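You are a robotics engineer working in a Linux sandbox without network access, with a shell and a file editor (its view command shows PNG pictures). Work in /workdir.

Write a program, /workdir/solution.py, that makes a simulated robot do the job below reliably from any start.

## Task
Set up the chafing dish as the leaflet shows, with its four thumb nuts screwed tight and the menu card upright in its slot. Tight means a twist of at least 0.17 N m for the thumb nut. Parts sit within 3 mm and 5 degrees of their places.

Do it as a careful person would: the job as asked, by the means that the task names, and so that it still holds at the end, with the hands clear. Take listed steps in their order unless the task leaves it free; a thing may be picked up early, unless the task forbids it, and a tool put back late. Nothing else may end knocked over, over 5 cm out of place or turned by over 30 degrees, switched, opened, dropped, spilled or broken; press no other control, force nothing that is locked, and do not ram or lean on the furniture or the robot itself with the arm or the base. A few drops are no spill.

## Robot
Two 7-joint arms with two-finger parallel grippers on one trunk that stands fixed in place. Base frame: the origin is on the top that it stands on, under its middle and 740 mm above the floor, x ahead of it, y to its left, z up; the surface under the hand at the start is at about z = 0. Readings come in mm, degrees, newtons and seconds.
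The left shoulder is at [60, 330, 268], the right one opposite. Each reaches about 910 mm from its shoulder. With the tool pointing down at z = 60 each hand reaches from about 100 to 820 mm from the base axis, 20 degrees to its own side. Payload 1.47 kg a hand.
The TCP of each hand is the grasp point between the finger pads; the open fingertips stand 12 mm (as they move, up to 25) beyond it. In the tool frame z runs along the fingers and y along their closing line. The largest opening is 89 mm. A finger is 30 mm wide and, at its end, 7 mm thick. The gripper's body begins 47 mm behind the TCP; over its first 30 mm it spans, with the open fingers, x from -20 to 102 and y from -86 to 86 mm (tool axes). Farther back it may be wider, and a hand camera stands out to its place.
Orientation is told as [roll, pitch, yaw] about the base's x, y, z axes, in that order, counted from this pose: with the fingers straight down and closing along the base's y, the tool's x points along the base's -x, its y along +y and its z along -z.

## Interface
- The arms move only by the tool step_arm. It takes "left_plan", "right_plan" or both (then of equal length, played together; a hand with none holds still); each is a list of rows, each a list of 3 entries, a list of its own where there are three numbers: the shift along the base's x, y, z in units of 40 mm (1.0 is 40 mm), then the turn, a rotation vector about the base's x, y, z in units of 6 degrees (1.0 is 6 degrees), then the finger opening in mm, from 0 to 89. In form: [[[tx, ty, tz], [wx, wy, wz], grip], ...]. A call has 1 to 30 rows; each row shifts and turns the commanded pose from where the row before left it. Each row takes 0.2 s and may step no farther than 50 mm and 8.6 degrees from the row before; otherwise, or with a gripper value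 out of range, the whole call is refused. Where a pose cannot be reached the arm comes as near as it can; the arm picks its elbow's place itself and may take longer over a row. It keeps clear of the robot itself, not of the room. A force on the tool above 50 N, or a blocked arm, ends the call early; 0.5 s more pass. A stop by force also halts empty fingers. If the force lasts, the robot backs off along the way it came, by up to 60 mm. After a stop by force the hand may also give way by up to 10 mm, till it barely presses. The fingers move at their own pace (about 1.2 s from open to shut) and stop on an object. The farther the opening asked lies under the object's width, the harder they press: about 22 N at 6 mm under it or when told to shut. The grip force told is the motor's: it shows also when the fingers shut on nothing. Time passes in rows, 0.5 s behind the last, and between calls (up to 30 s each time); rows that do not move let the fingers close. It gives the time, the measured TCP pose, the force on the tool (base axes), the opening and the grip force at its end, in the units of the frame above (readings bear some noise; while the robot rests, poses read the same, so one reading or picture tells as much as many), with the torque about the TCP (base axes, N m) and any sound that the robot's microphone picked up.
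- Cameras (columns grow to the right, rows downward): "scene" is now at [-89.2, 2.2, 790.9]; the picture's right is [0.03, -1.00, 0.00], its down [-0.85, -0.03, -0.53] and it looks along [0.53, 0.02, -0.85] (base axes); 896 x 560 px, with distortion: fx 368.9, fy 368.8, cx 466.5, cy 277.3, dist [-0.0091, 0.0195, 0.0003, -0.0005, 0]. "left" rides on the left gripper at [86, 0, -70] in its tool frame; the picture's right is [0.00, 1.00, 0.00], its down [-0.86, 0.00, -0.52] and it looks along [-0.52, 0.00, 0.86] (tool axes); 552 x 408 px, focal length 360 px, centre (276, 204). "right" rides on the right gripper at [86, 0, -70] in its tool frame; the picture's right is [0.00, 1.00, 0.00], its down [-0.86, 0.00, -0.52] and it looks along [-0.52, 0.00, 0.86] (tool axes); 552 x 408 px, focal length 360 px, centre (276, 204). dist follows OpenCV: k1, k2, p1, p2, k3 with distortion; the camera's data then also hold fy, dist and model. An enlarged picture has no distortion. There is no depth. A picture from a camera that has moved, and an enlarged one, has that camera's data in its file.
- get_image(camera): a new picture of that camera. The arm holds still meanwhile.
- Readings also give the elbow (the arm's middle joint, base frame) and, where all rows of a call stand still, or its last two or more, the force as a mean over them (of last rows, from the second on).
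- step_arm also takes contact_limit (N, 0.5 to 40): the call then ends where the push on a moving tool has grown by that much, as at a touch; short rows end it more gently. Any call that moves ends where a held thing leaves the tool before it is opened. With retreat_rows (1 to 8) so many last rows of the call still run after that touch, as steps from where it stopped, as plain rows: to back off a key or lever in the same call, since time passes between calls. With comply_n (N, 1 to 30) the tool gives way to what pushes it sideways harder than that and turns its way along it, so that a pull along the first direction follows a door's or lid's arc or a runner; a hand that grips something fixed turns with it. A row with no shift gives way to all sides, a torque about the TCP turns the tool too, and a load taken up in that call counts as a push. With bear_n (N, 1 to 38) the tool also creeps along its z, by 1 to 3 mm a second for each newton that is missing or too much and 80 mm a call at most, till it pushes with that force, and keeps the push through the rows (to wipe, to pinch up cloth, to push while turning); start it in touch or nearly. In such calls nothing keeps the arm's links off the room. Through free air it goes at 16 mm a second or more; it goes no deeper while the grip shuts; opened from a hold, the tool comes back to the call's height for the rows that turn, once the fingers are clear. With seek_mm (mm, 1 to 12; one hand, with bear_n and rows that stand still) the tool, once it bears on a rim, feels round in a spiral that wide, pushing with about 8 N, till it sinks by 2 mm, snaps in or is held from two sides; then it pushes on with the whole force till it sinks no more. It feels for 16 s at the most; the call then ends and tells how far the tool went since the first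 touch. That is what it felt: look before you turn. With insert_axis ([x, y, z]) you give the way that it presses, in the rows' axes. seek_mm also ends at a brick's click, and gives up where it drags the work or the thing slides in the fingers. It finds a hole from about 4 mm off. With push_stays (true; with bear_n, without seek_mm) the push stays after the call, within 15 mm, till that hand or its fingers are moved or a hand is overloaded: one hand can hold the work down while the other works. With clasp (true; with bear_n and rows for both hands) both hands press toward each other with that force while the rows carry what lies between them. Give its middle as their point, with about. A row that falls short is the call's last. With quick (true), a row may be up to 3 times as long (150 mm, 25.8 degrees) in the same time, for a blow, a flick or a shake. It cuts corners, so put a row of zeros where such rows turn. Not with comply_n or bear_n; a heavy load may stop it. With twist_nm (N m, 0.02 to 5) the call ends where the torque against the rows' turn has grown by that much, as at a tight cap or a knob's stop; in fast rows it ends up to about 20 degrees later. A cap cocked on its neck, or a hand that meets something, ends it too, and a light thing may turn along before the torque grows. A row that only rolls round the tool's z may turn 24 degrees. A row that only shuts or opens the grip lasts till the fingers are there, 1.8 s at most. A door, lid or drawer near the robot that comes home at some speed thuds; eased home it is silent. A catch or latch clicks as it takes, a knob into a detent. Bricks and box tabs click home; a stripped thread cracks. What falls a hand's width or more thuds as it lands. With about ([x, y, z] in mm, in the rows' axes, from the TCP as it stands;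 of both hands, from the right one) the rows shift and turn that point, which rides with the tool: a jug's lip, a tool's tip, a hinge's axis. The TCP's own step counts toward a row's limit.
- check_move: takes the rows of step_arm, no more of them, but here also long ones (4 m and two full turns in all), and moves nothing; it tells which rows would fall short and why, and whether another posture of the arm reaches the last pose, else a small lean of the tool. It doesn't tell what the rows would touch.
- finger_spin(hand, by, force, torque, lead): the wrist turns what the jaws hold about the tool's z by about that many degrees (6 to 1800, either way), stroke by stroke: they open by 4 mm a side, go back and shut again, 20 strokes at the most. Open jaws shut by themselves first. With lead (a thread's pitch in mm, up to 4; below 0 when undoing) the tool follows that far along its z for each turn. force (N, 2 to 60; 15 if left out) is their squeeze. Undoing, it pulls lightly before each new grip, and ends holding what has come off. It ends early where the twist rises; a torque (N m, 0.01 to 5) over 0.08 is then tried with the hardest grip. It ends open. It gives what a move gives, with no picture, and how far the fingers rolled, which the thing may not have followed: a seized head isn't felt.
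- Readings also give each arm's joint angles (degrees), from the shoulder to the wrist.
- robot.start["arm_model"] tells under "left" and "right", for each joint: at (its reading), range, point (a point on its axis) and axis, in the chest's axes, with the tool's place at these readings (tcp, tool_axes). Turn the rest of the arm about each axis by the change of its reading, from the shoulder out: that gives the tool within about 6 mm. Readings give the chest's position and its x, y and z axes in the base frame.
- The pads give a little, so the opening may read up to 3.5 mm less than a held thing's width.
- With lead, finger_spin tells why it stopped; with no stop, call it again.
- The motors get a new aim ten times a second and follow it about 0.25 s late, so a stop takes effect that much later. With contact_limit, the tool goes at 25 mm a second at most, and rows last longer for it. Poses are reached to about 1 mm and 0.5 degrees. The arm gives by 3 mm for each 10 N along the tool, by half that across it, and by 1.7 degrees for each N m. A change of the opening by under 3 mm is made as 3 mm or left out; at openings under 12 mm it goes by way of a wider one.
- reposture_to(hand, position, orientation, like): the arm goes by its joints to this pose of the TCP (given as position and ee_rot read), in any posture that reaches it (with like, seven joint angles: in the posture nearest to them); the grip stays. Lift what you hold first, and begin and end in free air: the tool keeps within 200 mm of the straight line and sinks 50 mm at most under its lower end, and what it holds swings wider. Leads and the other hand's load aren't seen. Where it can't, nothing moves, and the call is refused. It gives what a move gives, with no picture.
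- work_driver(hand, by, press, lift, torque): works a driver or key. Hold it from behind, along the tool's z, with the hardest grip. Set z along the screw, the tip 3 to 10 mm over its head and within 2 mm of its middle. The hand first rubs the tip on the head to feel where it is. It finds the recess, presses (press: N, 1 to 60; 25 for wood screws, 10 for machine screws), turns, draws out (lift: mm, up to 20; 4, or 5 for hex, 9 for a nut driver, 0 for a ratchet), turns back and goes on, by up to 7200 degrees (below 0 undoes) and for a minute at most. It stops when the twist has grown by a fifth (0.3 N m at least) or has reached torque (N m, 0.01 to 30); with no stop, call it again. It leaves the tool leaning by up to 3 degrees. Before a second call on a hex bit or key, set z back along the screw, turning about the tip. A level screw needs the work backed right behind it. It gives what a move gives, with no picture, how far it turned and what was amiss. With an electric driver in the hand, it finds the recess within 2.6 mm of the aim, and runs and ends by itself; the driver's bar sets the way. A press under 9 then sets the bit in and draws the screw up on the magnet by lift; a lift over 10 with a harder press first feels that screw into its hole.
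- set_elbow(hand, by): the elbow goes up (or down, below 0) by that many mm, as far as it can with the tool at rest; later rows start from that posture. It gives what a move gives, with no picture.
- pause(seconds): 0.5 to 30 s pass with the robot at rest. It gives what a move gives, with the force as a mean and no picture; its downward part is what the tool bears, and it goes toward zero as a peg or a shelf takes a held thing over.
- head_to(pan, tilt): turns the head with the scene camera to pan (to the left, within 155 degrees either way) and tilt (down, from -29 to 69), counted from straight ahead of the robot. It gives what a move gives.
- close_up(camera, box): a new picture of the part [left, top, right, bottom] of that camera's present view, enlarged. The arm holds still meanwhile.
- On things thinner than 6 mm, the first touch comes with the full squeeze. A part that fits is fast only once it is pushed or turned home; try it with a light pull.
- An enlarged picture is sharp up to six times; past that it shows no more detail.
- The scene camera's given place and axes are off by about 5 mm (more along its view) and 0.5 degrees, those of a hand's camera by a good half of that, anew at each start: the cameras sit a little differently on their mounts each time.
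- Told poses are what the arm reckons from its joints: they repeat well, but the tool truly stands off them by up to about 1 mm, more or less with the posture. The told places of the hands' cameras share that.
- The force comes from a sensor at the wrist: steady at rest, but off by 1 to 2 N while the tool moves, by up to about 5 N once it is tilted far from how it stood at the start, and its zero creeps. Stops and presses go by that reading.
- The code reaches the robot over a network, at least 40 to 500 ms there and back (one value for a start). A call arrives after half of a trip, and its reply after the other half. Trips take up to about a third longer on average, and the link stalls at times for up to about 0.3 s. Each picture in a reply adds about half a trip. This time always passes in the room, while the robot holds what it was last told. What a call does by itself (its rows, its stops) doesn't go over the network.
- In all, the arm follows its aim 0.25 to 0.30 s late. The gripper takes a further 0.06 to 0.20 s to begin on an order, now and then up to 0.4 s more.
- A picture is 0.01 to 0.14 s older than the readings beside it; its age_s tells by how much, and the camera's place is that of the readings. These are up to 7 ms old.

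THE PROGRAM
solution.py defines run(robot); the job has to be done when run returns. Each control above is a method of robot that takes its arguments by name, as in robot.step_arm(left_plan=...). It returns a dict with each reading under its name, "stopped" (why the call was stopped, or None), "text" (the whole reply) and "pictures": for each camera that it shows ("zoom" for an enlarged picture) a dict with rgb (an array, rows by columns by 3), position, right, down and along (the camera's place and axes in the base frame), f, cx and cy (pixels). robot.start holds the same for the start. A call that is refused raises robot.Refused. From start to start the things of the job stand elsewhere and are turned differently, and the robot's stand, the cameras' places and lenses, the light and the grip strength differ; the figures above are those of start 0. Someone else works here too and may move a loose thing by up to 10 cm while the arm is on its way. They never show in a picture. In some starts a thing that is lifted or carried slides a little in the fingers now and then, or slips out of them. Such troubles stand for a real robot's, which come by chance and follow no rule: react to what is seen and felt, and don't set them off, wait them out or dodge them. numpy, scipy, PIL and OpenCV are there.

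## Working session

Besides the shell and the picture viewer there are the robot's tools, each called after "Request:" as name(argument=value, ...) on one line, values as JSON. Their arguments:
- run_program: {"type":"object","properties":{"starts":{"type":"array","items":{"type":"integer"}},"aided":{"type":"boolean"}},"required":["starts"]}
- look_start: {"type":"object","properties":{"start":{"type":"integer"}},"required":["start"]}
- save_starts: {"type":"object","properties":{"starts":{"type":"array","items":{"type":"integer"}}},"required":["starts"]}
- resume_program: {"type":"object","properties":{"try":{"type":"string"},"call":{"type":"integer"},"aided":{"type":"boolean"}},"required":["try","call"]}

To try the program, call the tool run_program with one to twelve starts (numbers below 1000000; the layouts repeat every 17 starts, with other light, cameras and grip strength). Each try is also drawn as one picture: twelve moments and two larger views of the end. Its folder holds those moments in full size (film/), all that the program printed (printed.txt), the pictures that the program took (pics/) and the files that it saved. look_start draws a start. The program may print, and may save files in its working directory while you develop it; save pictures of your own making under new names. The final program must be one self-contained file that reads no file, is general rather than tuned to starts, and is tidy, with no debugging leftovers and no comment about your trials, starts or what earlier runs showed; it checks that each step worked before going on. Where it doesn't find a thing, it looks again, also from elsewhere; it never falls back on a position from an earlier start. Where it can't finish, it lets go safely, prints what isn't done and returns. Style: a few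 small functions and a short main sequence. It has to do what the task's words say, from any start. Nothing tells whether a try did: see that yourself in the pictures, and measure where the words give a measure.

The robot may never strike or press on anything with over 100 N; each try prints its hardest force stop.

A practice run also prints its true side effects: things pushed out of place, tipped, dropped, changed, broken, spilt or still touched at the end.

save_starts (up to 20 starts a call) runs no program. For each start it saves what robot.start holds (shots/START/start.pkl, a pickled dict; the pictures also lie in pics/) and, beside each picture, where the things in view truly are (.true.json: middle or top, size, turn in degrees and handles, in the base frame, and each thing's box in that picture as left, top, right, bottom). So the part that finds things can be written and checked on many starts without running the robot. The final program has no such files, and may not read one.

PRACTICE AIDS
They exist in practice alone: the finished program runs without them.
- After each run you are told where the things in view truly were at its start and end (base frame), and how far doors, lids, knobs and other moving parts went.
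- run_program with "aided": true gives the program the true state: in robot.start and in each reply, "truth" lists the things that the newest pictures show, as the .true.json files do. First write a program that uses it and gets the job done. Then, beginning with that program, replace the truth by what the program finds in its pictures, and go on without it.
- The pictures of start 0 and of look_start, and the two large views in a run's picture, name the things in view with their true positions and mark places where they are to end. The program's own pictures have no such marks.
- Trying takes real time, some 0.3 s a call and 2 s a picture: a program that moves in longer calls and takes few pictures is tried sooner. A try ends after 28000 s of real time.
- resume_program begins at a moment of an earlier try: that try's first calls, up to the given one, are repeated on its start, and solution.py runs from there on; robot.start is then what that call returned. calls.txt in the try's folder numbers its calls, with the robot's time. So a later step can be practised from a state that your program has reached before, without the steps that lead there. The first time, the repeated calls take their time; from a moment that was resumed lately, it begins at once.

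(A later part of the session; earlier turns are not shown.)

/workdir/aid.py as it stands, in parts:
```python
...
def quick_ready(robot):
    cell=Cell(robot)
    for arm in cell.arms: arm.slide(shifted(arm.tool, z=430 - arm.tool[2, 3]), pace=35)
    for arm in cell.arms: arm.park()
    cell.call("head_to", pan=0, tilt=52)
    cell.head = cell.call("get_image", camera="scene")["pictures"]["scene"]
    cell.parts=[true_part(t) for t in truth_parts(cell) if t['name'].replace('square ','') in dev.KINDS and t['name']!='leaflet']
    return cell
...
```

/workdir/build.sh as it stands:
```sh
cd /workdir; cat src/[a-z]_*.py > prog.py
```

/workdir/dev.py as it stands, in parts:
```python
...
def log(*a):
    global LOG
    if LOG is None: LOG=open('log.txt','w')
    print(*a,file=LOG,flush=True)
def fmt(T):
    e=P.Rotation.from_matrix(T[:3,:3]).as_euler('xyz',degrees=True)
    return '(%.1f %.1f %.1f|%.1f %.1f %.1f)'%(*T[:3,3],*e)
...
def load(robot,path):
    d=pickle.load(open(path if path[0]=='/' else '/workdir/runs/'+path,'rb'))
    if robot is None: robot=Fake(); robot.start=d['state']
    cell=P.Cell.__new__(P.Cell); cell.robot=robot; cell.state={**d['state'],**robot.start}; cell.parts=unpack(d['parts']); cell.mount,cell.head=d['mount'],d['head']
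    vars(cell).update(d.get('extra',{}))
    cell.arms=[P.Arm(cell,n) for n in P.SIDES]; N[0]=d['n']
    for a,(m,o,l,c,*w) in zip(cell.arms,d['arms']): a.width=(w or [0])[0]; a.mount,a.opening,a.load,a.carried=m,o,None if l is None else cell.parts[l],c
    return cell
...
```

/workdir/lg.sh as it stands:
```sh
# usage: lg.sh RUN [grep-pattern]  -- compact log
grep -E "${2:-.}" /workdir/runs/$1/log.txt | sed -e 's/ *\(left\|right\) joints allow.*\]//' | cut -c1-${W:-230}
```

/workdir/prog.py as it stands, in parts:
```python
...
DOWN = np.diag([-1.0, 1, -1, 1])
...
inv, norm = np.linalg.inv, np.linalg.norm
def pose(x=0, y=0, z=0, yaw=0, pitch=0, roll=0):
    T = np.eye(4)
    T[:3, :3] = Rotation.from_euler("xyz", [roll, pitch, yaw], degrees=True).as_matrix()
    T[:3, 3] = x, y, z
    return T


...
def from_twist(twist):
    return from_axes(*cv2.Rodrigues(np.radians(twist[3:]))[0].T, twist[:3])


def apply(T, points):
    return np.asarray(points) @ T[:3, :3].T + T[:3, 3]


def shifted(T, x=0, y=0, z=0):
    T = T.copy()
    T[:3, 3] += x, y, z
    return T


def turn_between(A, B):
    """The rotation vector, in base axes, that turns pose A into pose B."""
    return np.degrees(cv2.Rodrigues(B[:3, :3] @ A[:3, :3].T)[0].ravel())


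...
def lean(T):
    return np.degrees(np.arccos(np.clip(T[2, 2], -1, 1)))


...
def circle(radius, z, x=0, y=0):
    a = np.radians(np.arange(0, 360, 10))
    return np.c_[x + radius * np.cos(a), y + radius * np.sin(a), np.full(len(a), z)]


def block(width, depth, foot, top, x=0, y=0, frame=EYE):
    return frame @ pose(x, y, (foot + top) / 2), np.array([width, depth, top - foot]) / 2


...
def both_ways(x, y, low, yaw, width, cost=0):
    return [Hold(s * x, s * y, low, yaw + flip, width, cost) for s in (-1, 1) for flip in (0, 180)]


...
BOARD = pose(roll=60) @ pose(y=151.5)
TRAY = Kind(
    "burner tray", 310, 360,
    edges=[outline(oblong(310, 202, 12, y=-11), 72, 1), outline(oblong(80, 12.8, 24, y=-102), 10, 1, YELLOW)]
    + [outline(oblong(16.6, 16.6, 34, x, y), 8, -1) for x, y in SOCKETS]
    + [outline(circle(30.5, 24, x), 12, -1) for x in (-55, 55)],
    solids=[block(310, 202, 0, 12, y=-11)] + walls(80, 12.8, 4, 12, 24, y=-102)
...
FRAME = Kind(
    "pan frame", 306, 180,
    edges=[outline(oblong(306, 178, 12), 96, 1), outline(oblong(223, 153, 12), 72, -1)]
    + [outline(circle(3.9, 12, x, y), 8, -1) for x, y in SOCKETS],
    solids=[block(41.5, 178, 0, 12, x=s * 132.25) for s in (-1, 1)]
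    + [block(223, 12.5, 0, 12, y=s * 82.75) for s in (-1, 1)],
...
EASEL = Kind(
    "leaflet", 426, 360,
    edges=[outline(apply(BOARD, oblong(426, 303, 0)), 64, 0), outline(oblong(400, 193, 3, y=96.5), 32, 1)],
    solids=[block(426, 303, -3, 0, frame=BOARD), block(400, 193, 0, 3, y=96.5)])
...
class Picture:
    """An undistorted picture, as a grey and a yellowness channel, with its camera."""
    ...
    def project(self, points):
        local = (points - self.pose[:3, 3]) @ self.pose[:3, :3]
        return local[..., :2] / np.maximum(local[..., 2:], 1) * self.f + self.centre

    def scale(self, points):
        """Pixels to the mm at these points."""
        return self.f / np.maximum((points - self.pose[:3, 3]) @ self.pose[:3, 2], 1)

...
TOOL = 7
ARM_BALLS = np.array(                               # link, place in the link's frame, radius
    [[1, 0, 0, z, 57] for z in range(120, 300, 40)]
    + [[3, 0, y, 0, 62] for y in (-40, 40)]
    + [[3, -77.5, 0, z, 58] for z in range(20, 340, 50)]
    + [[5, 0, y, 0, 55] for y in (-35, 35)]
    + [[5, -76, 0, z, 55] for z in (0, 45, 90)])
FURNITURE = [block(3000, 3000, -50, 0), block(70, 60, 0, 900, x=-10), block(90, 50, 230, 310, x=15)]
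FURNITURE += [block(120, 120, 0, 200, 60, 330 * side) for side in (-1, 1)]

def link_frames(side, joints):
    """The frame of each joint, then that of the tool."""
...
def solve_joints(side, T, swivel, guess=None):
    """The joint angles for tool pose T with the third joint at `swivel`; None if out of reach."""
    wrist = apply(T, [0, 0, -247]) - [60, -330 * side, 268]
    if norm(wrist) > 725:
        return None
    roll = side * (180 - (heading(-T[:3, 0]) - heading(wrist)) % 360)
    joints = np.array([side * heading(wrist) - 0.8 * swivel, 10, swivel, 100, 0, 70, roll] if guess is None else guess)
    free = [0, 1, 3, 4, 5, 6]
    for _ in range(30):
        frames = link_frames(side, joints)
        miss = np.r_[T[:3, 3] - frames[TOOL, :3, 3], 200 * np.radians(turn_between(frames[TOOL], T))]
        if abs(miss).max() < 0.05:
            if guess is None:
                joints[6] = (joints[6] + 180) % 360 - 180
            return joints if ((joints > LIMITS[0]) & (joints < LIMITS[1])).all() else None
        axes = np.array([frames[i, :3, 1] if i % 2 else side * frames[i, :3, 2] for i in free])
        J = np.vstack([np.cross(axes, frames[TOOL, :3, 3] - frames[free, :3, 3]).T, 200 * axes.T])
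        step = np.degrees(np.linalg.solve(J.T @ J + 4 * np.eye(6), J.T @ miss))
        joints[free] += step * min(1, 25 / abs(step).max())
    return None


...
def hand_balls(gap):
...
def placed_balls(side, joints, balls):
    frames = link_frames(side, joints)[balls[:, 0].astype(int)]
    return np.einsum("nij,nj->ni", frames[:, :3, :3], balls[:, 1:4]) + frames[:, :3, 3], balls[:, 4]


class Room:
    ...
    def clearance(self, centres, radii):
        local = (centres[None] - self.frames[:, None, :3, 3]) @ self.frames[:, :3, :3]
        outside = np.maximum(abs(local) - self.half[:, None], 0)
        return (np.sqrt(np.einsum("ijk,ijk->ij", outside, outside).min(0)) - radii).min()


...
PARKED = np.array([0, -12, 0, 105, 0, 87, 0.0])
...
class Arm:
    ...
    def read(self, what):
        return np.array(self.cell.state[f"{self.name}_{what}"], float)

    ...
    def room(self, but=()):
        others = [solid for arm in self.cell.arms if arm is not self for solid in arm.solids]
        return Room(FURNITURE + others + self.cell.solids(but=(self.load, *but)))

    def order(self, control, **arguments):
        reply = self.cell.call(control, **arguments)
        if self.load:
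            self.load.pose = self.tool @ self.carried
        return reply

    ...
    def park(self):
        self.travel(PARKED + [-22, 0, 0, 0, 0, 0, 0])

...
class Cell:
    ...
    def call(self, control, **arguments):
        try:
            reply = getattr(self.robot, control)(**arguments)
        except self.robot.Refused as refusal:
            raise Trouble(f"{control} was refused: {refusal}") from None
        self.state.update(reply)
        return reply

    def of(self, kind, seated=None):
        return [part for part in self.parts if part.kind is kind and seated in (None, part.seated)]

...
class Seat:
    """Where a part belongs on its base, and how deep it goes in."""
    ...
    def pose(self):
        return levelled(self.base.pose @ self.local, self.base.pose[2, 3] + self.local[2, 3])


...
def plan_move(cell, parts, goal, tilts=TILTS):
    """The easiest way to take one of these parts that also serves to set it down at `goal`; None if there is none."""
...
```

Request:
run_program(starts=[5,13,39,30], aided=true)

```text
start 5: the program ran to its end; ended at 1204 s after 959 calls; force stops 0; side effects: none; picture: runs/017_start5/film.png
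truly, at the start (base frame, mm): burner tray middle [543.0, 113.0, 17.0], turned 91.0 degrees; square leg middle [732.0, -47.0, 66.0], turned 91.0 degrees; square leg middle [732.0, 3.0, 66.0], turned 91.0 degrees; square leg middle [731.0, 53.0, 66.0], turned 91.0 degrees; square leg middle [730.0, 103.0, 66.0], turned 91.0 degrees; fuel can middle [751.0, 449.0, 21.0], turned 85.0 degrees; fuel can middle [759.0, 560.0, 21.0], turned 89.0 degrees; pan frame middle [674.0, -273.0, 6.0], turned 93.0 degrees; water pan middle [476.0, -209.0, 35.0], turned 90.0 degrees; food dish middle [470.0, 366.0, 32.0], turned -180.0 degrees; dish lid middle [601.0, 365.0, 16.0], turned 173.0 degrees; food dish middle [432.0, 527.0, 32.0], turned 177.0 degrees; dish lid middle [563.0, 560.0, 16.0], turned 179.0 degrees; menu card middle [729.0, 198.0, 33.0], turned 91.0 degrees; thumb nut middle [767.0, 320.0, 10.0], turned 88.0 degrees; thumb nut middle [780.0, 370.0, 10.0], turned 93.0 degrees
truly, at the end (base frame, mm): burner tray middle [543.0, 113.0, 17.0], turned 91.0 degrees; square leg middle [732.0, -47.0, 66.0], turned 91.0 degrees; square leg middle [732.0, 3.0, 66.0], turned 91.0 degrees; square leg middle [731.0, 53.0, 66.0], turned 91.0 degrees; square leg middle [732.0, 102.0, 66.0], turned 92.0 degrees; fuel can middle [690.0, 512.0, 21.0], turned 88.0 degrees; fuel can middle [759.0, 560.0, 21.0], turned 89.0 degrees; pan frame middle [674.0, -273.0, 6.0], turned 93.0 degrees; water pan middle [476.0, -209.0, 35.0], turned 90.0 degrees; food dish middle [470.0, 366.0, 32.0], turned -180.0 degrees; dish lid middle [601.0, 365.0, 16.0], turned 173.0 degrees; food dish middle [432.0, 527.0, 32.0], turned 177.0 degrees; dish lid middle [563.0, 560.0, 16.0],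 turned 179.0 degrees; menu card middle [729.0, 198.0, 33.0], turned 91.0 degrees; thumb nut middle [784.0, 448.0, 12.0], turned 161.0 degrees; thumb nut middle [787.0, 387.0, 10.0], turned 114.0 degrees

start 13: the program ran to its end; ended at 981 s after 966 calls; force stops 0; side effects: none; picture: runs/017_start13/film.png
truly, at the start (base frame, mm): burner tray middle [551.0, 93.0, 17.0], turned 84.0 degrees; square leg middle [711.0, -41.0, 66.0], turned 89.0 degrees; square leg middle [713.0, 9.0, 66.0], turned 89.0 degrees; square leg middle [714.0, 59.0, 66.0], turned 89.0 degrees; square leg middle [715.0, 109.0, 66.0], turned 89.0 degrees; fuel can middle [733.0, 433.0, 21.0], turned 87.0 degrees; fuel can middle [727.0, 565.0, 21.0], turned 87.0 degrees; pan frame middle [675.0, -245.0, 6.0], turned 90.0 degrees; water pan middle [467.0, -260.0, 35.0], turned 93.0 degrees; food dish middle [458.0, 351.0, 32.0], turned -175.0 degrees; dish lid middle [597.0, 359.0, 16.0], turned -171.0 degrees; food dish middle [353.0, 524.0, 32.0], turned 157.0 degrees; dish lid middle [605.0, 551.0, 16.0], turned -166.0 degrees; menu card middle [718.0, 204.0, 33.0], turned 89.0 degrees; thumb nut middle [756.0, 310.0, 10.0], turned 96.0 degrees; thumb nut middle [769.0, 371.0, 10.0], turned 101.0 degrees
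truly, at the end (base frame, mm): burner tray middle [551.0, 93.0, 17.0], turned 84.0 degrees; square leg middle [711.0, -41.0, 66.0], turned 89.0 degrees; square leg middle [713.0, 9.0, 66.0], turned 89.0 degrees; square leg middle [714.0, 59.0, 66.0], turned 89.0 degrees; square leg middle [716.0, 109.0, 66.0], turned 88.0 degrees; fuel can middle [746.0, 445.0, 21.0], turned 92.0 degrees; fuel can middle [727.0, 565.0, 21.0], turned 87.0 degrees; pan frame middle [675.0, -245.0, 6.0], turned 90.0 degrees; water pan middle [467.0, -260.0, 35.0], turned 93.0 degrees; food dish middle [458.0, 351.0, 32.0], turned -175.0 degrees; dish lid middle [597.0, 359.0, 16.0], turned -171.0 degrees; food dish middle [353.0, 524.0, 32.0], turned 157.0 degrees; dish lid middle [605.0, 551.0, 16.0], turned -166.0 degrees; menu card middle [718.0, 204.0, 33.0], turned 89.0 degrees; thumb nut middle [774.0, 254.0, 10.0], turned 104.0 degrees; thumb nut middle [769.0, 372.0, 10.0], turned 121.0 degrees

start 39: the program ran to its end; ended at 1179 s after 957 calls; force stops 0; side effects: none; picture: runs/017_start39/film.png
truly, at the start (base frame, mm): burner tray middle [543.0, 113.0, 17.0], turned 91.0 degrees; square leg middle [732.0, -47.0, 66.0], turned 91.0 degrees; square leg middle [732.0, 3.0, 66.0], turned 91.0 degrees; square leg middle [731.0, 53.0, 66.0], turned 91.0 degrees; square leg middle [730.0, 103.0, 66.0], turned 91.0 degrees; fuel can middle [751.0, 449.0, 21.0], turned 85.0 degrees; pan frame middle [674.0, -273.0, 6.0], turned 93.0 degrees; water pan middle [476.0, -209.0, 35.0], turned 90.0 degrees; food dish middle [470.0, 366.0, 32.0], turned -180.0 degrees; dish lid middle [601.0, 365.0, 16.0], turned 173.0 degrees; food dish middle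 [432.0, 527.0, 32.0], turned 177.0 degrees; dish lid middle [563.0, 560.0, 16.0], turned 179.0 degrees; menu card middle [729.0, 198.0, 33.0], turned 91.0 degrees; thumb nut middle [767.0, 320.0, 10.0], turned 88.0 degrees; thumb nut middle [780.0, 370.0, 10.0], turned 93.0 degrees; thumb nut middle [711.0, 301.0, 10.0], turned 102.0 degrees
truly, at the end (base frame, mm): burner tray middle [543.0, 113.0, 17.0], turned 91.0 degrees; square leg middle [732.0, -47.0, 66.0], turned 91.0 degrees; square leg middle [732.0, 3.0, 66.0], turned 91.0 degrees; square leg middle [731.0, 53.0, 66.0], turned 91.0 degrees; square leg middle [730.0, 101.0, 66.0], turned 92.0 degrees; fuel can middle [780.0, 420.0, 21.0], turned 88.0 degrees; fuel can middle [759.0, 560.0, 21.0], turned 89.0 degrees; pan frame middle [674.0, -273.0, 6.0], turned 93.0 degrees; water pan middle [476.0, -209.0, 35.0], turned 90.0 degrees; food dish middle [470.0, 366.0, 32.0], turned -180.0 degrees; dish lid middle [601.0, 365.0, 16.0], turned 173.0 degrees; food dish middle [432.0, 527.0, 32.0], turned 177.0 degrees; dish lid middle [563.0, 560.0, 16.0], turned 179.0 degrees; menu card middle [729.0, 198.0, 33.0], turned 91.0 degrees; thumb nut middle [769.0, 322.0, 10.0], turned 78.0 degrees; thumb nut middle [780.0, 370.0, 10.0], turned 93.0 degrees

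start 30: the program ran to its end; ended at 1152 s after 972 calls; force stops 0; side effects: cd knob0 on the floor; picture: runs/017_start30/film.png
truly, at the start (base frame, mm): burner tray middle [551.0, 93.0, 17.0], turned 84.0 degrees; square leg middle [711.0, -41.0, 66.0], turned 89.0 degrees; square leg middle [713.0, 9.0, 66.0], turned 89.0 degrees; square leg middle [714.0, 59.0, 66.0], turned 89.0 degrees; square leg middle [715.0, 109.0, 66.0], turned 89.0 degrees; fuel can middle [733.0, 433.0, 21.0], turned 87.0 degrees; fuel can middle [727.0, 565.0, 21.0], turned 87.0 degrees; pan frame middle [675.0, -245.0, 6.0], turned 90.0 degrees; water pan middle [467.0, -260.0, 35.0], turned 93.0 degrees; food dish middle [458.0, 351.0, 32.0], turned -175.0 degrees; dish lid middle [597.0, 359.0, 16.0], turned -171.0 degrees; food dish middle [353.0, 524.0, 32.0], turned 157.0 degrees; dish lid middle [605.0, 551.0, 16.0], turned -166.0 degrees; menu card middle [718.0, 204.0, 33.0], turned 89.0 degrees; thumb nut middle [756.0, 310.0, 10.0], turned 96.0 degrees; thumb nut middle [769.0, 371.0, 10.0], turned 101.0 degrees
truly, at the end (base frame, mm): burner tray middle [551.0, 93.0, 17.0], turned 84.0 degrees; square leg middle [712.0, -41.0, 66.0], turned 88.0 degrees; square leg middle [713.0, 9.0, 66.0], turned 88.0 degrees; square leg middle [715.0, 59.0, 66.0], turned 88.0 degrees; square leg middle [719.0, 107.0, 66.0], turned 77.0 degrees; fuel can middle [736.0, 428.0, 21.0], turned 86.0 degrees; fuel can middle [727.0, 565.0, 21.0], turned 87.0 degrees; pan frame middle [675.0, -245.0, 6.0], turned 90.0 degrees; water pan middle [467.0, -260.0, 35.0], turned 93.0 degrees; food dish middle [458.0, 351.0, 32.0], turned -175.0 degrees;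 dish lid middle [597.0, 359.0, 16.0], turned -171.0 degrees; food dish middle [353.0, 524.0, 32.0], turned 157.0 degrees; dish lid middle [605.0, 551.0, 16.0], turned -166.0 degrees; menu card middle [720.0, 203.0, 33.0], turned 88.0 degrees; thumb nut middle [472.0, 175.0, -728.0], turned -94.0 degrees; thumb nut middle [767.0, 370.0, 10.0], turned 94.0 degrees
```

```bash
cd /workdir; for s in 5 13 39 30; do echo $s $(grep -c '== R' runs/017_start$s/log.txt); sh lg.sh 017_start$s '== R|Error' | sed 's/== R //; s/\[,/[/g' | grep -E 'DROP|after|exc|,[3-9]\]|,[0-9][0-9]\]|\][2-9]'; done
```

```text
5 39
fuel can [0,1,1]0 [1,1,0]0 [-5,1,25]0 DROP
after [([750.0, 445.0, 21.0], 0), ([759.0, 560.0, 21.0], 0)]
fuel can DROP
after [([753.0, 443.0, 21.0], 0), ([759.0, 560.0, 21.0], 0)]
fuel can [-5,0,25]0 [-25,0,122]0 [-5,-1,25]0 [-26,0,122]0 [-5,0,25]0 
thumb nut [0,0,0]0 [0,1,0]0 DROP
after [([784.0, 448.0, 12.0], 88), ([788.0, 385.0, 10.0], 0)]
13 38
fuel can [0,0,0]0 DROP
after [([714.0, 444.0, 21.0], 0), ([727.0, 565.0, 21.0], 0)]
thumb nut [-5,0,24]0 [-24,1,122]0 [-5,1,24]0 [-25,0,123]0 [-5,1,25]0 
fuel can [0,1,0]0 [0,1,0]0 DROP
after [([746.0, 445.0, 21.0], 0), ([727.0, 565.0, 21.0], 0)]
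square leg [0,0,1]0 [0,0,3]-1 [0,0,2]-1 [-1,-1,3]-1 [-1,0,4]-1 
39 39
square leg [-1,-1,0]0 [-1,0,0]0 [-1,0,1]0 [-1,0,1]0 [-2,-1,3]0 
square leg DROP
after [([732.0, -47.0, 66.0], 0), ([732.0, 3.0, 66.0], 0), ([731.0, 53.0, 66.0], 0), ([729.0, 103.0, 66.0], 0)]
fuel can [0,1,0]0 [-1,1,0]0 DROP
after [([756.0, 440.0, 21.0], 0), ([759.0, 560.0, 21.0], 0)]
fuel can [0,0,0]0 DROP
after [([779.0, 419.0, 21.0], 0), ([759.0, 560.0, 21.0], 0)]
30 37
square leg [-5,0,24]0 [-5,0,24]0 [-6,0,24]1 [-5,0,23]1 [-6,0,23]1 
fuel can [0,0,0]0 [-1,1,2]2 [-1,1,2]2 [-1,1,2]2 [0,0,2]2 
thumb nut [-1,-1,0]0 DROP
after [([472.0, 175.0, -728.0], 90), ([769.0, 371.0, 10.0], 0)]
```

```bash
cd /workdir
grep -B1 leant runs/013_start0/log.txt runs/013_start3/log.txt | grep leant | sed -E 's/.*start([0-9]+).*\] \[/\1 &/' | cut -c1-2,30-220 | head -14
cat > t1.py <<'E'
import dev,re,ast; from prog import *
np.set_printoptions(precision=0,suppress=True,linewidth=200)
for k in (0,3):
    cell=dev.load(None,f'013_start{k}/s/legs.pkl'); E=cell.of(EASEL)[0]; print(k,dev.fmt(E.pose))
    edge=apply(E.pose@BOARD,np.array([[x,151.5,0] for x in np.linspace(-213,213,214)]))
    print(edge[[0,-1]])
    L=open(f'runs/013_start{k}/log.txt').read().split('SAVED legs')[1]
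    for m in re.finditer(r't[\d.]+/\d+ (\[.*?\]) (\[.*?\]) F.*',L):
        p,r=map(ast.literal_eval,m.groups())
        if p[0]<700 or p[1]>0: continue
        T=pose(*p,*r[::-1])@DOWN; j=solve_joints(1,T,0)
        if j is None: continue
        F=link_frames(1,j)[1]; loc=apply(inv(F),edge); d=norm(loc[:,:2],axis=1); i=d.argmin()
        print(p,j[:4],'closest',loc[i],round(d[i]),'leant' in m.group(0) and m.group(0)[-6:])
E
python3 t1.py
```

```text
0   t342.9/509 [770.0, -244.8, 27.0] [-0.2, 12.1, -130.7] F [0.0, 0.5, 0.5] M [-0.09, 0.01, -0.01] gap 55.2 0.0 right joints allow a turn about the tool's z of: [240.0, -140.0] the right upper 
0   t344.6/511 [769.9, -244.3, 27.1] [-0.2, 12.1, -130.6] F [0.1, 0.6, 0.3] M [-0.19, -0.29, -0.03] gap 40.8 20.4 right joints allow a turn about the tool's z of: [240.0, -140.0] the right uppe
0   t347.4/517 [770.0, -245.8, 51.3] [-0.4, 12.2, -130.8] F [0.0, 0.5, -3.2] M [0.13, 0.41, -0.02] gap 41.2 20.6 right joints allow a turn about the tool's z of: [240.0, -140.0] the right upper
3   t304.1/455 [757.1, -184.8, 27.5] [0.0, 12.0, -130.3] F [0.0, -0.2, -0.1] M [0.05, 0.0, 0.02] gap 55.2 0.0 right joints allow a turn about the tool's z of: [240.0, -150.0] the right upper ar
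3   t305.6/457 [756.0, -185.0, 27.2] [0.3, 11.7, -130.4] F [-0.3, -0.6, -0.2] M [0.1, 0.02, -0.17] gap 40.7 26.1 right joints allow a turn about the tool's z of: [240.0, -150.0] the right upper
3   t308.4/463 [757.3, -185.9, 52.1] [0.0, 11.5, -130.3] F [0.2, -0.3, -4.0] M [0.35, 0.4, 0.02] gap 41.2 26.4 right joints allow a turn about the tool's z of: [240.0, -150.0] the right upper a
3   t328.1/488 [751.4, -187.4, 26.8] [0.0, 11.9, -129.8] F [0.6, -0.7, -0.5] M [0.11, 0.09, 0.04] gap 55.2 0.0 right joints allow a turn about the tool's z of: [240.0, -150.0] the right upper a
3   t329.7/491 [751.1, -187.1, 26.7] [-0.2, 12.0, -130.0] F [-1.5, 0.2, 0.6] M [0.01, 0.11, 0.02] gap 40.7 26.1 right joints allow a turn about the tool's z of: [240.0, -150.0] the right upper 
3   t332.6/498 [751.3, -187.6, 52.6] [-0.1, 12.0, -130.0] F [-0.1, -0.4, -3.9] M [0.37, 0.36, 0.01] gap 41.2 26.4 right joints allow a turn about the tool's z of: [240.0, -150.0] the right uppe
0 (422.9 -316.2 -0.0|0.0 -0.0 138.3)
[[ 481. -571.  262.]
 [ 163. -288.  262.]]
[745.1, -242.0, 231.2] [ 5. 39.  0. 63.] closest [85. 34. 63.] 92 False
[770.8, -244.5, 126.8] [ 4. 50.  0. 63.] closest [73. 34. 77.] 80 False
[770.9, -244.9, 127.8] [ 4. 50.  0. 63.] closest [73. 34. 77.] 81 False
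[770.1, -244.6, 49.1] [ 5. 55.  0. 66.] closest [65. 34. 84.] 73 False
[770.0, -244.8, 27.0] [ 5. 57.  0. 66.] closest [63. 32. 87.] 71 o 13 N
[769.9, -244.3, 27.1] [ 5. 57.  0. 66.] closest [63. 32. 87.] 71 o 13 N
[770.0, -245.8, 51.3] [ 4. 55.  0. 66.] closest [65. 34. 84.] 74 o 14 N
[770.6, -245.5, 126.0] [ 4. 49.  0. 64.] closest [73. 34. 77.] 81 False
3 (334.6 -216.4 0.0|0.0 0.0 135.9)
[[ 382. -473.  262.]
 [  76. -177.  262.]]
[756.2, -184.3, 127.5] [10. 47.  0. 67.] closest [85. 42. 84.] 95 False
[756.2, -184.2, 127.7] [10. 47.  0. 67.] closest [85. 42. 84.] 95 False
[756.2, -185.2, 49.2] [10. 53.  0. 69.] closest [79. 35. 97.] 86 False
[757.1, -184.8, 27.5] [10. 56.  0. 69.] closest [ 76.  32. 102.] 82 o 19 N
[756.0, -185.0, 27.2] [10. 56.  0. 69.] closest [ 76.  31. 102.] 83 o 18 N
[757.3, -185.9, 52.1] [10. 54.  0. 68.] closest [79. 33. 98.] 86 o 20 N
[758.5, -186.4, 129.3] [ 9. 48.  0. 65.] closest [85. 41. 86.] 94 False
[757.5, -184.9, 129.1] [10. 48.  0. 65.] closest [84. 42. 85.] 94 False
[757.3, -185.0, 152.8] [10. 47.  0. 64.] closest [85. 44. 83.] 96 False
[757.7, -185.2, 227.6] [ 9. 46.  0. 53.] closest [86. 44. 81.] 97 False
[750.1, -188.5, 128.8] [10. 46.  0. 69.] closest [87. 44. 81.] 97 False
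[750.0, -187.1, 127.4] [10. 46.  0. 69.] closest [86. 44. 81.] 97 False
[751.1, -187.9, 48.9] [10. 52.  0. 72.] closest [81. 35. 95.] 88 False
[751.4, -187.4, 26.8] [10. 55.  0. 71.] closest [78. 34. 99.] 84 to 7 N
[751.1, -187.1, 26.7] [10. 54.  0. 71.] closest [78. 34. 99.] 84 o 11 N
[751.3, -187.6, 52.6] [10. 52.  0. 71.] closest [80. 37. 94.] 88 to 9 N
[751.4, -187.0, 127.6] [10. 47.  0. 68.] closest [86. 44. 82.] 96 False
[730.8, -186.3, 234.3] [10. 36.  0. 69.] closest [93. 55. 60.] 107 False
```

```bash
cd /workdir; cat > solution.py <<'E'
import sys; sys.path.insert(0,'/workdir')
from aid import *
import pickle
@guard
def run(robot):
    cell=quick_ready(robot); L,R=cell.arms; out=[]
    def go(arm,j):
        T=link_frames(arm.side,j)[TOOL]; a=Rotation.from_matrix((T@DOWN)[:3,:3]).as_euler('xyz',degrees=True)
        arm.order('reposture_to',hand=arm.name,position=T[:3,3].tolist(),orientation=a.tolist(),like=list(map(float,j)))
    for pan,arm in ((-65,R),(65,L)):
        cell.call('head_to',pan=pan,tilt=45)
        for j in ([0,0,0,100,0,80,0],[-60,30,0,100,0,60,0],[-110,30,0,100,0,60,0],[45,0,0,110,0,80,0]):
            go(arm,np.array(j,float))
            r=cell.call('close_up',camera='scene',box=[150,60,750,435]); out.append((arm.side,arm.joints,r['pictures']['zoom']))
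        arm.park()
    pickle.dump(out,open('arm.pkl','wb'))
E
```

```text
(no output)
```

Request:
run_program(starts=[1], aided=true)

```text
start 1: the program ran to its end; ended at 47 s after 27 calls; force stops 1, the hardest at 130 N; side effects: none; picture: runs/018_start1/film.png
truly, at the start (base frame, mm): burner tray middle [567.0, 108.0, 17.0], turned 88.0 degrees; square leg middle [734.0, -37.0, 66.0], turned 95.0 degrees; square leg middle [730.0, 13.0, 66.0], turned 95.0 degrees; square leg middle [726.0, 63.0, 66.0], turned 95.0 degrees; square leg middle [722.0, 113.0, 66.0], turned 95.0 degrees; fuel can middle [759.0, 442.0, 21.0], turned 99.0 degrees; fuel can middle [720.0, 532.0, 21.0], turned 84.0 degrees; pan frame middle [691.0, -251.0, 6.0], turned 90.0 degrees; water pan middle [480.0, -203.0, 35.0], turned 89.0 degrees; food dish middle [474.0, 360.0, 32.0], turned -167.0 degrees; dish lid middle [606.0, 357.0, 16.0], turned -180.0 degrees; food dish middle [416.0, 528.0, 32.0], turned -175.0 degrees; dish lid middle [587.0, 540.0, 16.0], turned -169.0 degrees; menu card middle [714.0, 207.0, 33.0], turned 95.0 degrees; thumb nut middle [762.0, 309.0, 10.0], turned 80.0 degrees; thumb nut middle [687.0, 419.0, 10.0], turned 79.0 degrees
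truly, at the end (base frame, mm): burner tray middle [567.0, 108.0, 17.0], turned 88.0 degrees; square leg middle [730.0, 13.0, 66.0], turned 95.0 degrees; square leg middle [726.0, 63.0, 66.0], turned 95.0 degrees; square leg middle [722.0, 113.0, 66.0], turned 95.0 degrees; fuel can middle [759.0, 442.0, 21.0], turned 99.0 degrees; fuel can middle [720.0, 532.0, 21.0], turned 84.0 degrees; pan frame middle [691.0, -251.0, 6.0], turned 90.0 degrees; water pan middle [480.0, -203.0, 35.0], turned 89.0 degrees; food dish middle [474.0, 360.0, 32.0], turned -167.0 degrees; dish lid middle [606.0, 357.0, 16.0], turned -180.0 degrees; food dish middle [416.0, 528.0, 32.0], turned -175.0 degrees; dish lid middle [587.0, 540.0, 16.0], turned -169.0 degrees; menu card middle [714.0, 207.0, 33.0], turned 95.0 degrees; thumb nut middle [762.0, 309.0, 10.0], turned 80.0 degrees; thumb nut middle [687.0, 419.0, 10.0], turned 79.0 degrees; thumb nut middle [712.0, 319.0, 10.0], turned 99.0 degrees
```

```bash
cd /workdir; cat > t1.py <<'E'
import pickle; from prog import *
ims=[]
for side,j,d in pickle.load(open('runs/018_start1/arm.pkl','rb')):
    pic=Picture(d); im=d['rgb'][:,:,::-1].copy()
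    for c,r in zip(*placed_balls(side,j,ARM_BALLS)):
        u=pic.project(c); cv2.circle(im,tuple(u.astype(int)),int(r*pic.scale(c)),(0,0,255),1)
    F=link_frames(side,j)[1]
    for y in (-100,-50,0,50,100):
        u=pic.project(apply(F,[0,y,0])); cv2.circle(im,tuple(u.astype(int)),3,(255,0,0),-1); cv2.putText(im,str(y),tuple(u.astype(int)),0,.5,(255,0,0))
    ims.append(cv2.resize(im,(672,420),interpolation=cv2.INTER_AREA))
cv2.imwrite('v/a.png',np.vstack([np.hstack(ims[k:k+2]) for k in range(0,6,2)]))
E
python3 t1.py
```

```text
(no output)
```

View /workdir/v/a.png

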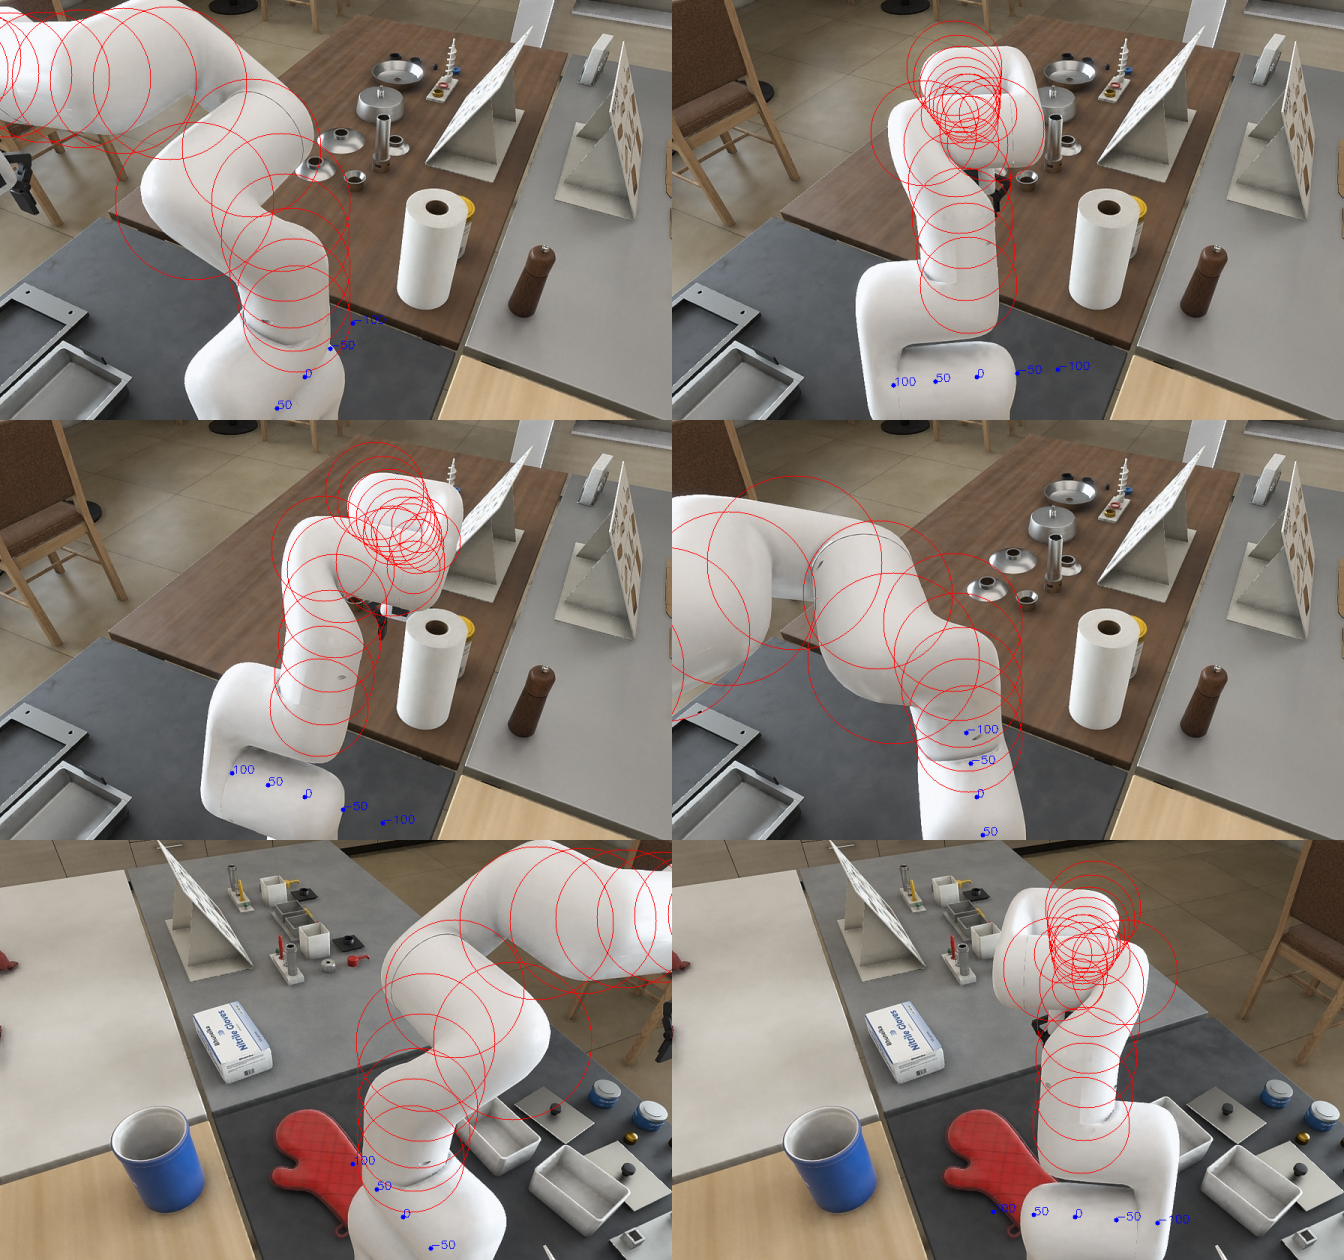

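```bash
cd /workdir; python3 - <<'E'
s=open('src/d_reach.py').read()
s=s.replace('''    [[1, 0, 0, z, 57] for z in range(120, 300, 40)]
''','''    [[1, 0, y, z, 60] for y in (0, 38, 75) for z in (0, 35, 70, 100)]
    + [[1, 0, 0, z, 55] for z in range(140, 300, 40)]
''')
s=s.replace('''    frames = link_frames(side, joints)[balls[:, 0].astype(int)]
    return np.einsum("nij,nj->ni", frames[:, :3, :3], balls[:, 1:4]) + frames[:, :3, 3], balls[:, 4]''','''    frames = link_frames(side, joints)
    frames[:TOOL, :, 1] *= side
    frames = frames[balls[:, 0].astype(int)]
    return np.einsum("nij,nj->ni", frames[:, :3, :3], balls[:, 1:4]) + frames[:, :3, 3], balls[:, 4]''')
s=s.replace("FURNITURE += [block(120, 120, 0, 200, 60, 330 * side) for side in (-1, 1)]","FURNITURE += [block(120, 120, 0, 155, 60, 330 * side) for side in (-1, 1)]")
open('src/d_reach.py','w').write(s)
E
sh build.sh; python3 - <<'E'
import pickle,numpy as np
d=pickle.load(open('/workdir/shots/0/start.pkl','rb'))
for j in d['arm_model']['right']['joints'] if 'joints' in d['arm_model']['right'] else d['arm_model']['right'].items(): print(j)
E
cat > t1.py <<'E'
import dev; from prog import *
import prog
np.set_printoptions(precision=0,suppress=True,linewidth=200)
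def follow(side,j,T):
    j=j.copy()
    for _ in range(8):
        F=link_frames(side,j); miss=np.r_[T[:3,3]-F[TOOL,:3,3],200*np.radians(turn_between(F[TOOL],T))]
        axes=np.array([F[i,:3,1] if i%2 else side*F[i,:3,2] for i in range(7)])
        J=np.vstack([np.cross(axes,F[TOOL,:3,3]-F[:7,:3,3]).T,200*axes.T])
        j+=np.degrees(J.T@np.linalg.solve(J@J.T+4*np.eye(6),miss))
    return j
FRAME.holds=both_ways(132.25,0,.5,90,41.5)
for k in (0,3,5):
    cell=dev.load(None,f'013_start{k}/s/legs.pkl'); fr=cell.of(FRAME)[0]; seat=Seat(FRAME,cell.of(TRAY)[0],pose(z=112),9)
    cell.state['left_joint angles']=PARKED+[-22,0,0,0,0,0,0]
    plan=prog.plan_move(cell,[fr],seat.pose); arm=plan.arm; arm.load=fr; room=arm.room(); B=np.vstack([ARM_BALLS,hand_balls(41)[40:]])
    print(k,plan.cost,plan.hold,lean(plan.grasp@DOWN),plan.joints)
    j=plan.joints; T0=fr.pose@plan.grasp
    def show(tag,j): print('  ',tag,j,round(room.clearance(*placed_balls(1,j,ARM_BALLS))))
    for z in (80,60,40,20,0): j=follow(1,j,shifted(T0,z=z))
    show('grasp',j)
    sg=min((-1,1),key=lambda s:norm(apply(fr.pose,[0,89*s,0])-[60,-330,0]))
    tip=lambda a:pose(y=89*sg)@pose(roll=-a*sg)@pose(y=-89*sg)
    for a in range(0,61,3):
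        j=follow(1,j,fr.pose@tip(a)@plan.grasp)
        if a%15==0: show(a,j)
    G=min([seat.pose@pose(yaw=t) for t in (0,180)],key=lambda G:norm(turn_between(G,fr.pose)))
    A=fr.pose@tip(60); 
    for z in range(0,151,10): j=follow(1,j,shifted(A,z=z)@plan.grasp)
    show('up',j); A=shifted(A,z=150); Bp=shifted(G,z=38)@tip(60)
    for s in np.linspace(0,1,21):
        T=from_twist(np.r_[0,0,0,s*turn_between(A,Bp)])@A; T[:3,3]=A[:3,3]+s*(Bp[:3,3]-A[:3,3]); j=follow(1,j,T@plan.grasp)
        if round(s*20)%5==0: show(('move',s),j)
    for a in range(60,-1,-3):
        j=follow(1,j,shifted(G,z=38)@tip(a)@plan.grasp)
        if a%15==0: show(a,j)
E
python3 t1.py
```

```text
('at', [65.87, -23.43, -40.27, 131.34, -16.1, 67.79, -145.74])
('range', [[-175.0, 175.0], [-116.0, 118.0], [-175.0, 175.0], [-3.0, 181.0], [-175.0, 175.0], [-95.0, 178.0], [-175.0, 175.0]])
('point', [[60.0, -330.0, 0.0], [60.0, -330.0, 0.0], [12.4, -436.3, 268.9], [58.4, -416.6, 284.8], [355.8, -240.1, 224.2], [355.8, -240.1, 224.2], [418.6, -197.3, 127.1]])
('axis', [[0.0, 0.0, 1.0], [-0.9127, 0.4087, 0.0], [-0.1625, -0.3629, 0.9176], [-0.4539, 0.8532, 0.257], [0.7651, 0.521, -0.3783], [-0.5628, 0.8266, 0.0003], [-0.0005, 0.0, -1.0]])
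('slides', [False, False, False, False, False, False, False])
('tcp', [418.5, -197.3, -22.7])
('tool_axes', [[-1.0, 0.0002, 0.0005], [0.0002, 1.0, 0.0], [-0.0005, 0.0, -1.0]])
0 46.909188964266754 Hold(x=132.25, y=0, low=0.5, yaw=90, width=41.5, cost=0) 23.99999999999999 [  4.  48.   0.  69.  23.  48. -58.]
   grasp [  4.  57.   2.  70.  25.  38. -62.] 4
   0 [  4.  57.   2.  70.  25.  38. -62.] 4
   15 [ -9.  52.  18.  83.  39.  25. -83.] 5
   30 [ -28.   54.   39.   91.   54.   18. -109.] -10
   45 [ -45.   63.   55.   95.   65.   19. -134.] -24
   60 [ -56.   74.   62.   97.   69.   27. -149.] -49
   up [ -61.   56.   70.  103.   71.   26. -135.] -23
   ('move', np.float64(0.0)) [ -61.   56.   70.  103.   71.   26. -135.] -23
   ('move', np.float64(0.25)) [ -74.   57.   84.  123.   90.   17. -155.] -24
   ('move', np.float64(0.5)) [ -85.   53.   94.  138.  117.   18. -178.] -16
   ('move', np.float64(0.75)) [ -98.   48.  107.  155.  137.   25. -191.] -3
   ('move', np.float64(1.0)) [-108.   50.  126.  170.  159.   31. -202.] -19
   60 [-108.   50.  126.  170.  159.   31. -202.] -19
   45 [-106.   38.  135.  157.  174.   14. -203.] 5
   30 [-103.   23.  136.  143.  181.   -2. -201.] 2
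   15 [ -84.    9.  120.  128.  186.  -18. -200.] -17
   0 [ -85.  -23.  104.  117.  228.  -44. -236.] -17
3 54.20036369065618 Hold(x=132.25, y=0, low=0.5, yaw=90, width=41.5, cost=0) 23.99999999999999 [ 26.  44. -25.  80.  45.  48. -67.]
   grasp [ 23.  53. -20.  80.  51.  39. -74.] 3
   0 [ 23.  53. -20.  80.  51.  39. -74.] 3
   15 [ 14.  45.  -8.  90.  70.  31. -98.] 6
   30 [   2.   41.    2.   97.   93.   34. -125.] 0
   45 [  -7.   41.    5.  103.  108.   48. -144.] -4
   60 [ -14.   44.    8.  107.  114.   66. -156.] -20
   up [ -14.   24.    8.  112.  110.   60. -140.] -6
   ('move', np.float64(0.0)) [ -14.   24.    8.  112.  110.   60. -140.] -6
   ('move', np.float64(0.25)) [ -13.   10.   11.  132.  119.   60. -148.] -5
   ('move', np.float64(0.5)) [ -10.   -5.   15.  149.  131.   59. -153.] -3
   ('move', np.float64(0.75)) [  -2.  -21.   21.  163.  147.   55. -154.] 2
   ('move', np.float64(1.0)) [  12.  -39.   31.  172.  171.   44. -155.] -24
   60 [  12.  -39.   31.  172.  171.   44. -155.] -24
   45 [  13.  -31.   30.  159.  159.   23. -148.] 18
   30 [  21.  -19.   24.  146.  143.    4. -135.] 28
   15 [ 123.  -19.  -67.  135.  115.  -26. -117.] 53
   0 [ 157.  -34.  -95.  116.  124.  -48. -133.] 53
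5 13.141497828747374 Hold(x=-132.25, y=0, low=0.5, yaw=90, width=41.5, cost=0) 0.0 [-7. 36.  0. 84.  0. 60. -9.]
   grasp [-7. 44.  0. 87.  0. 48. -9.] 16
   0 [-7. 44.  0. 87.  0. 48. -9.] 16
   15 [-10.  33.   3. 108.   3.  24. -13.] 17
   30 [-20.  28.  13. 124.   9.  -0. -21.] 13
   45 [-40.  31.  33. 136.   4. -26. -25.] 19
   60 [-48.  40.  36. 142.  -8. -51. -25.] 25
   up [-73.  10.  56. 144. -26. -29.   6.] 53
   ('move', np.float64(0.0)) [-73.  10.  56. 144. -26. -29.   6.] 53
   ('move', np.float64(0.25)) [-64.  -6.  62. 155. -12. -33.  13.] 43
   ('move', np.float64(0.5)) [-53. -23.  70. 159.   1. -28.  24.] 29
   ('move', np.float64(0.75)) [-43. -38.  79. 156.  12. -16.  35.] 18
   ('move', np.float64(1.0)) [-38. -51.  86. 147.  18.  -0.  45.] -7
   60 [-38. -51.  86. 147.  18.  -0.  45.] -7
   45 [-43. -36.  84. 138.  14.  13.  37.] 19
   30 [-57. -24.  93. 127.  11.  28.  31.] 31
   15 [-83. -23. 113. 113.  18.  46.  22.] 53
   0 [-103.  -32.  125.   97.   28.   66.   14.] 53
```

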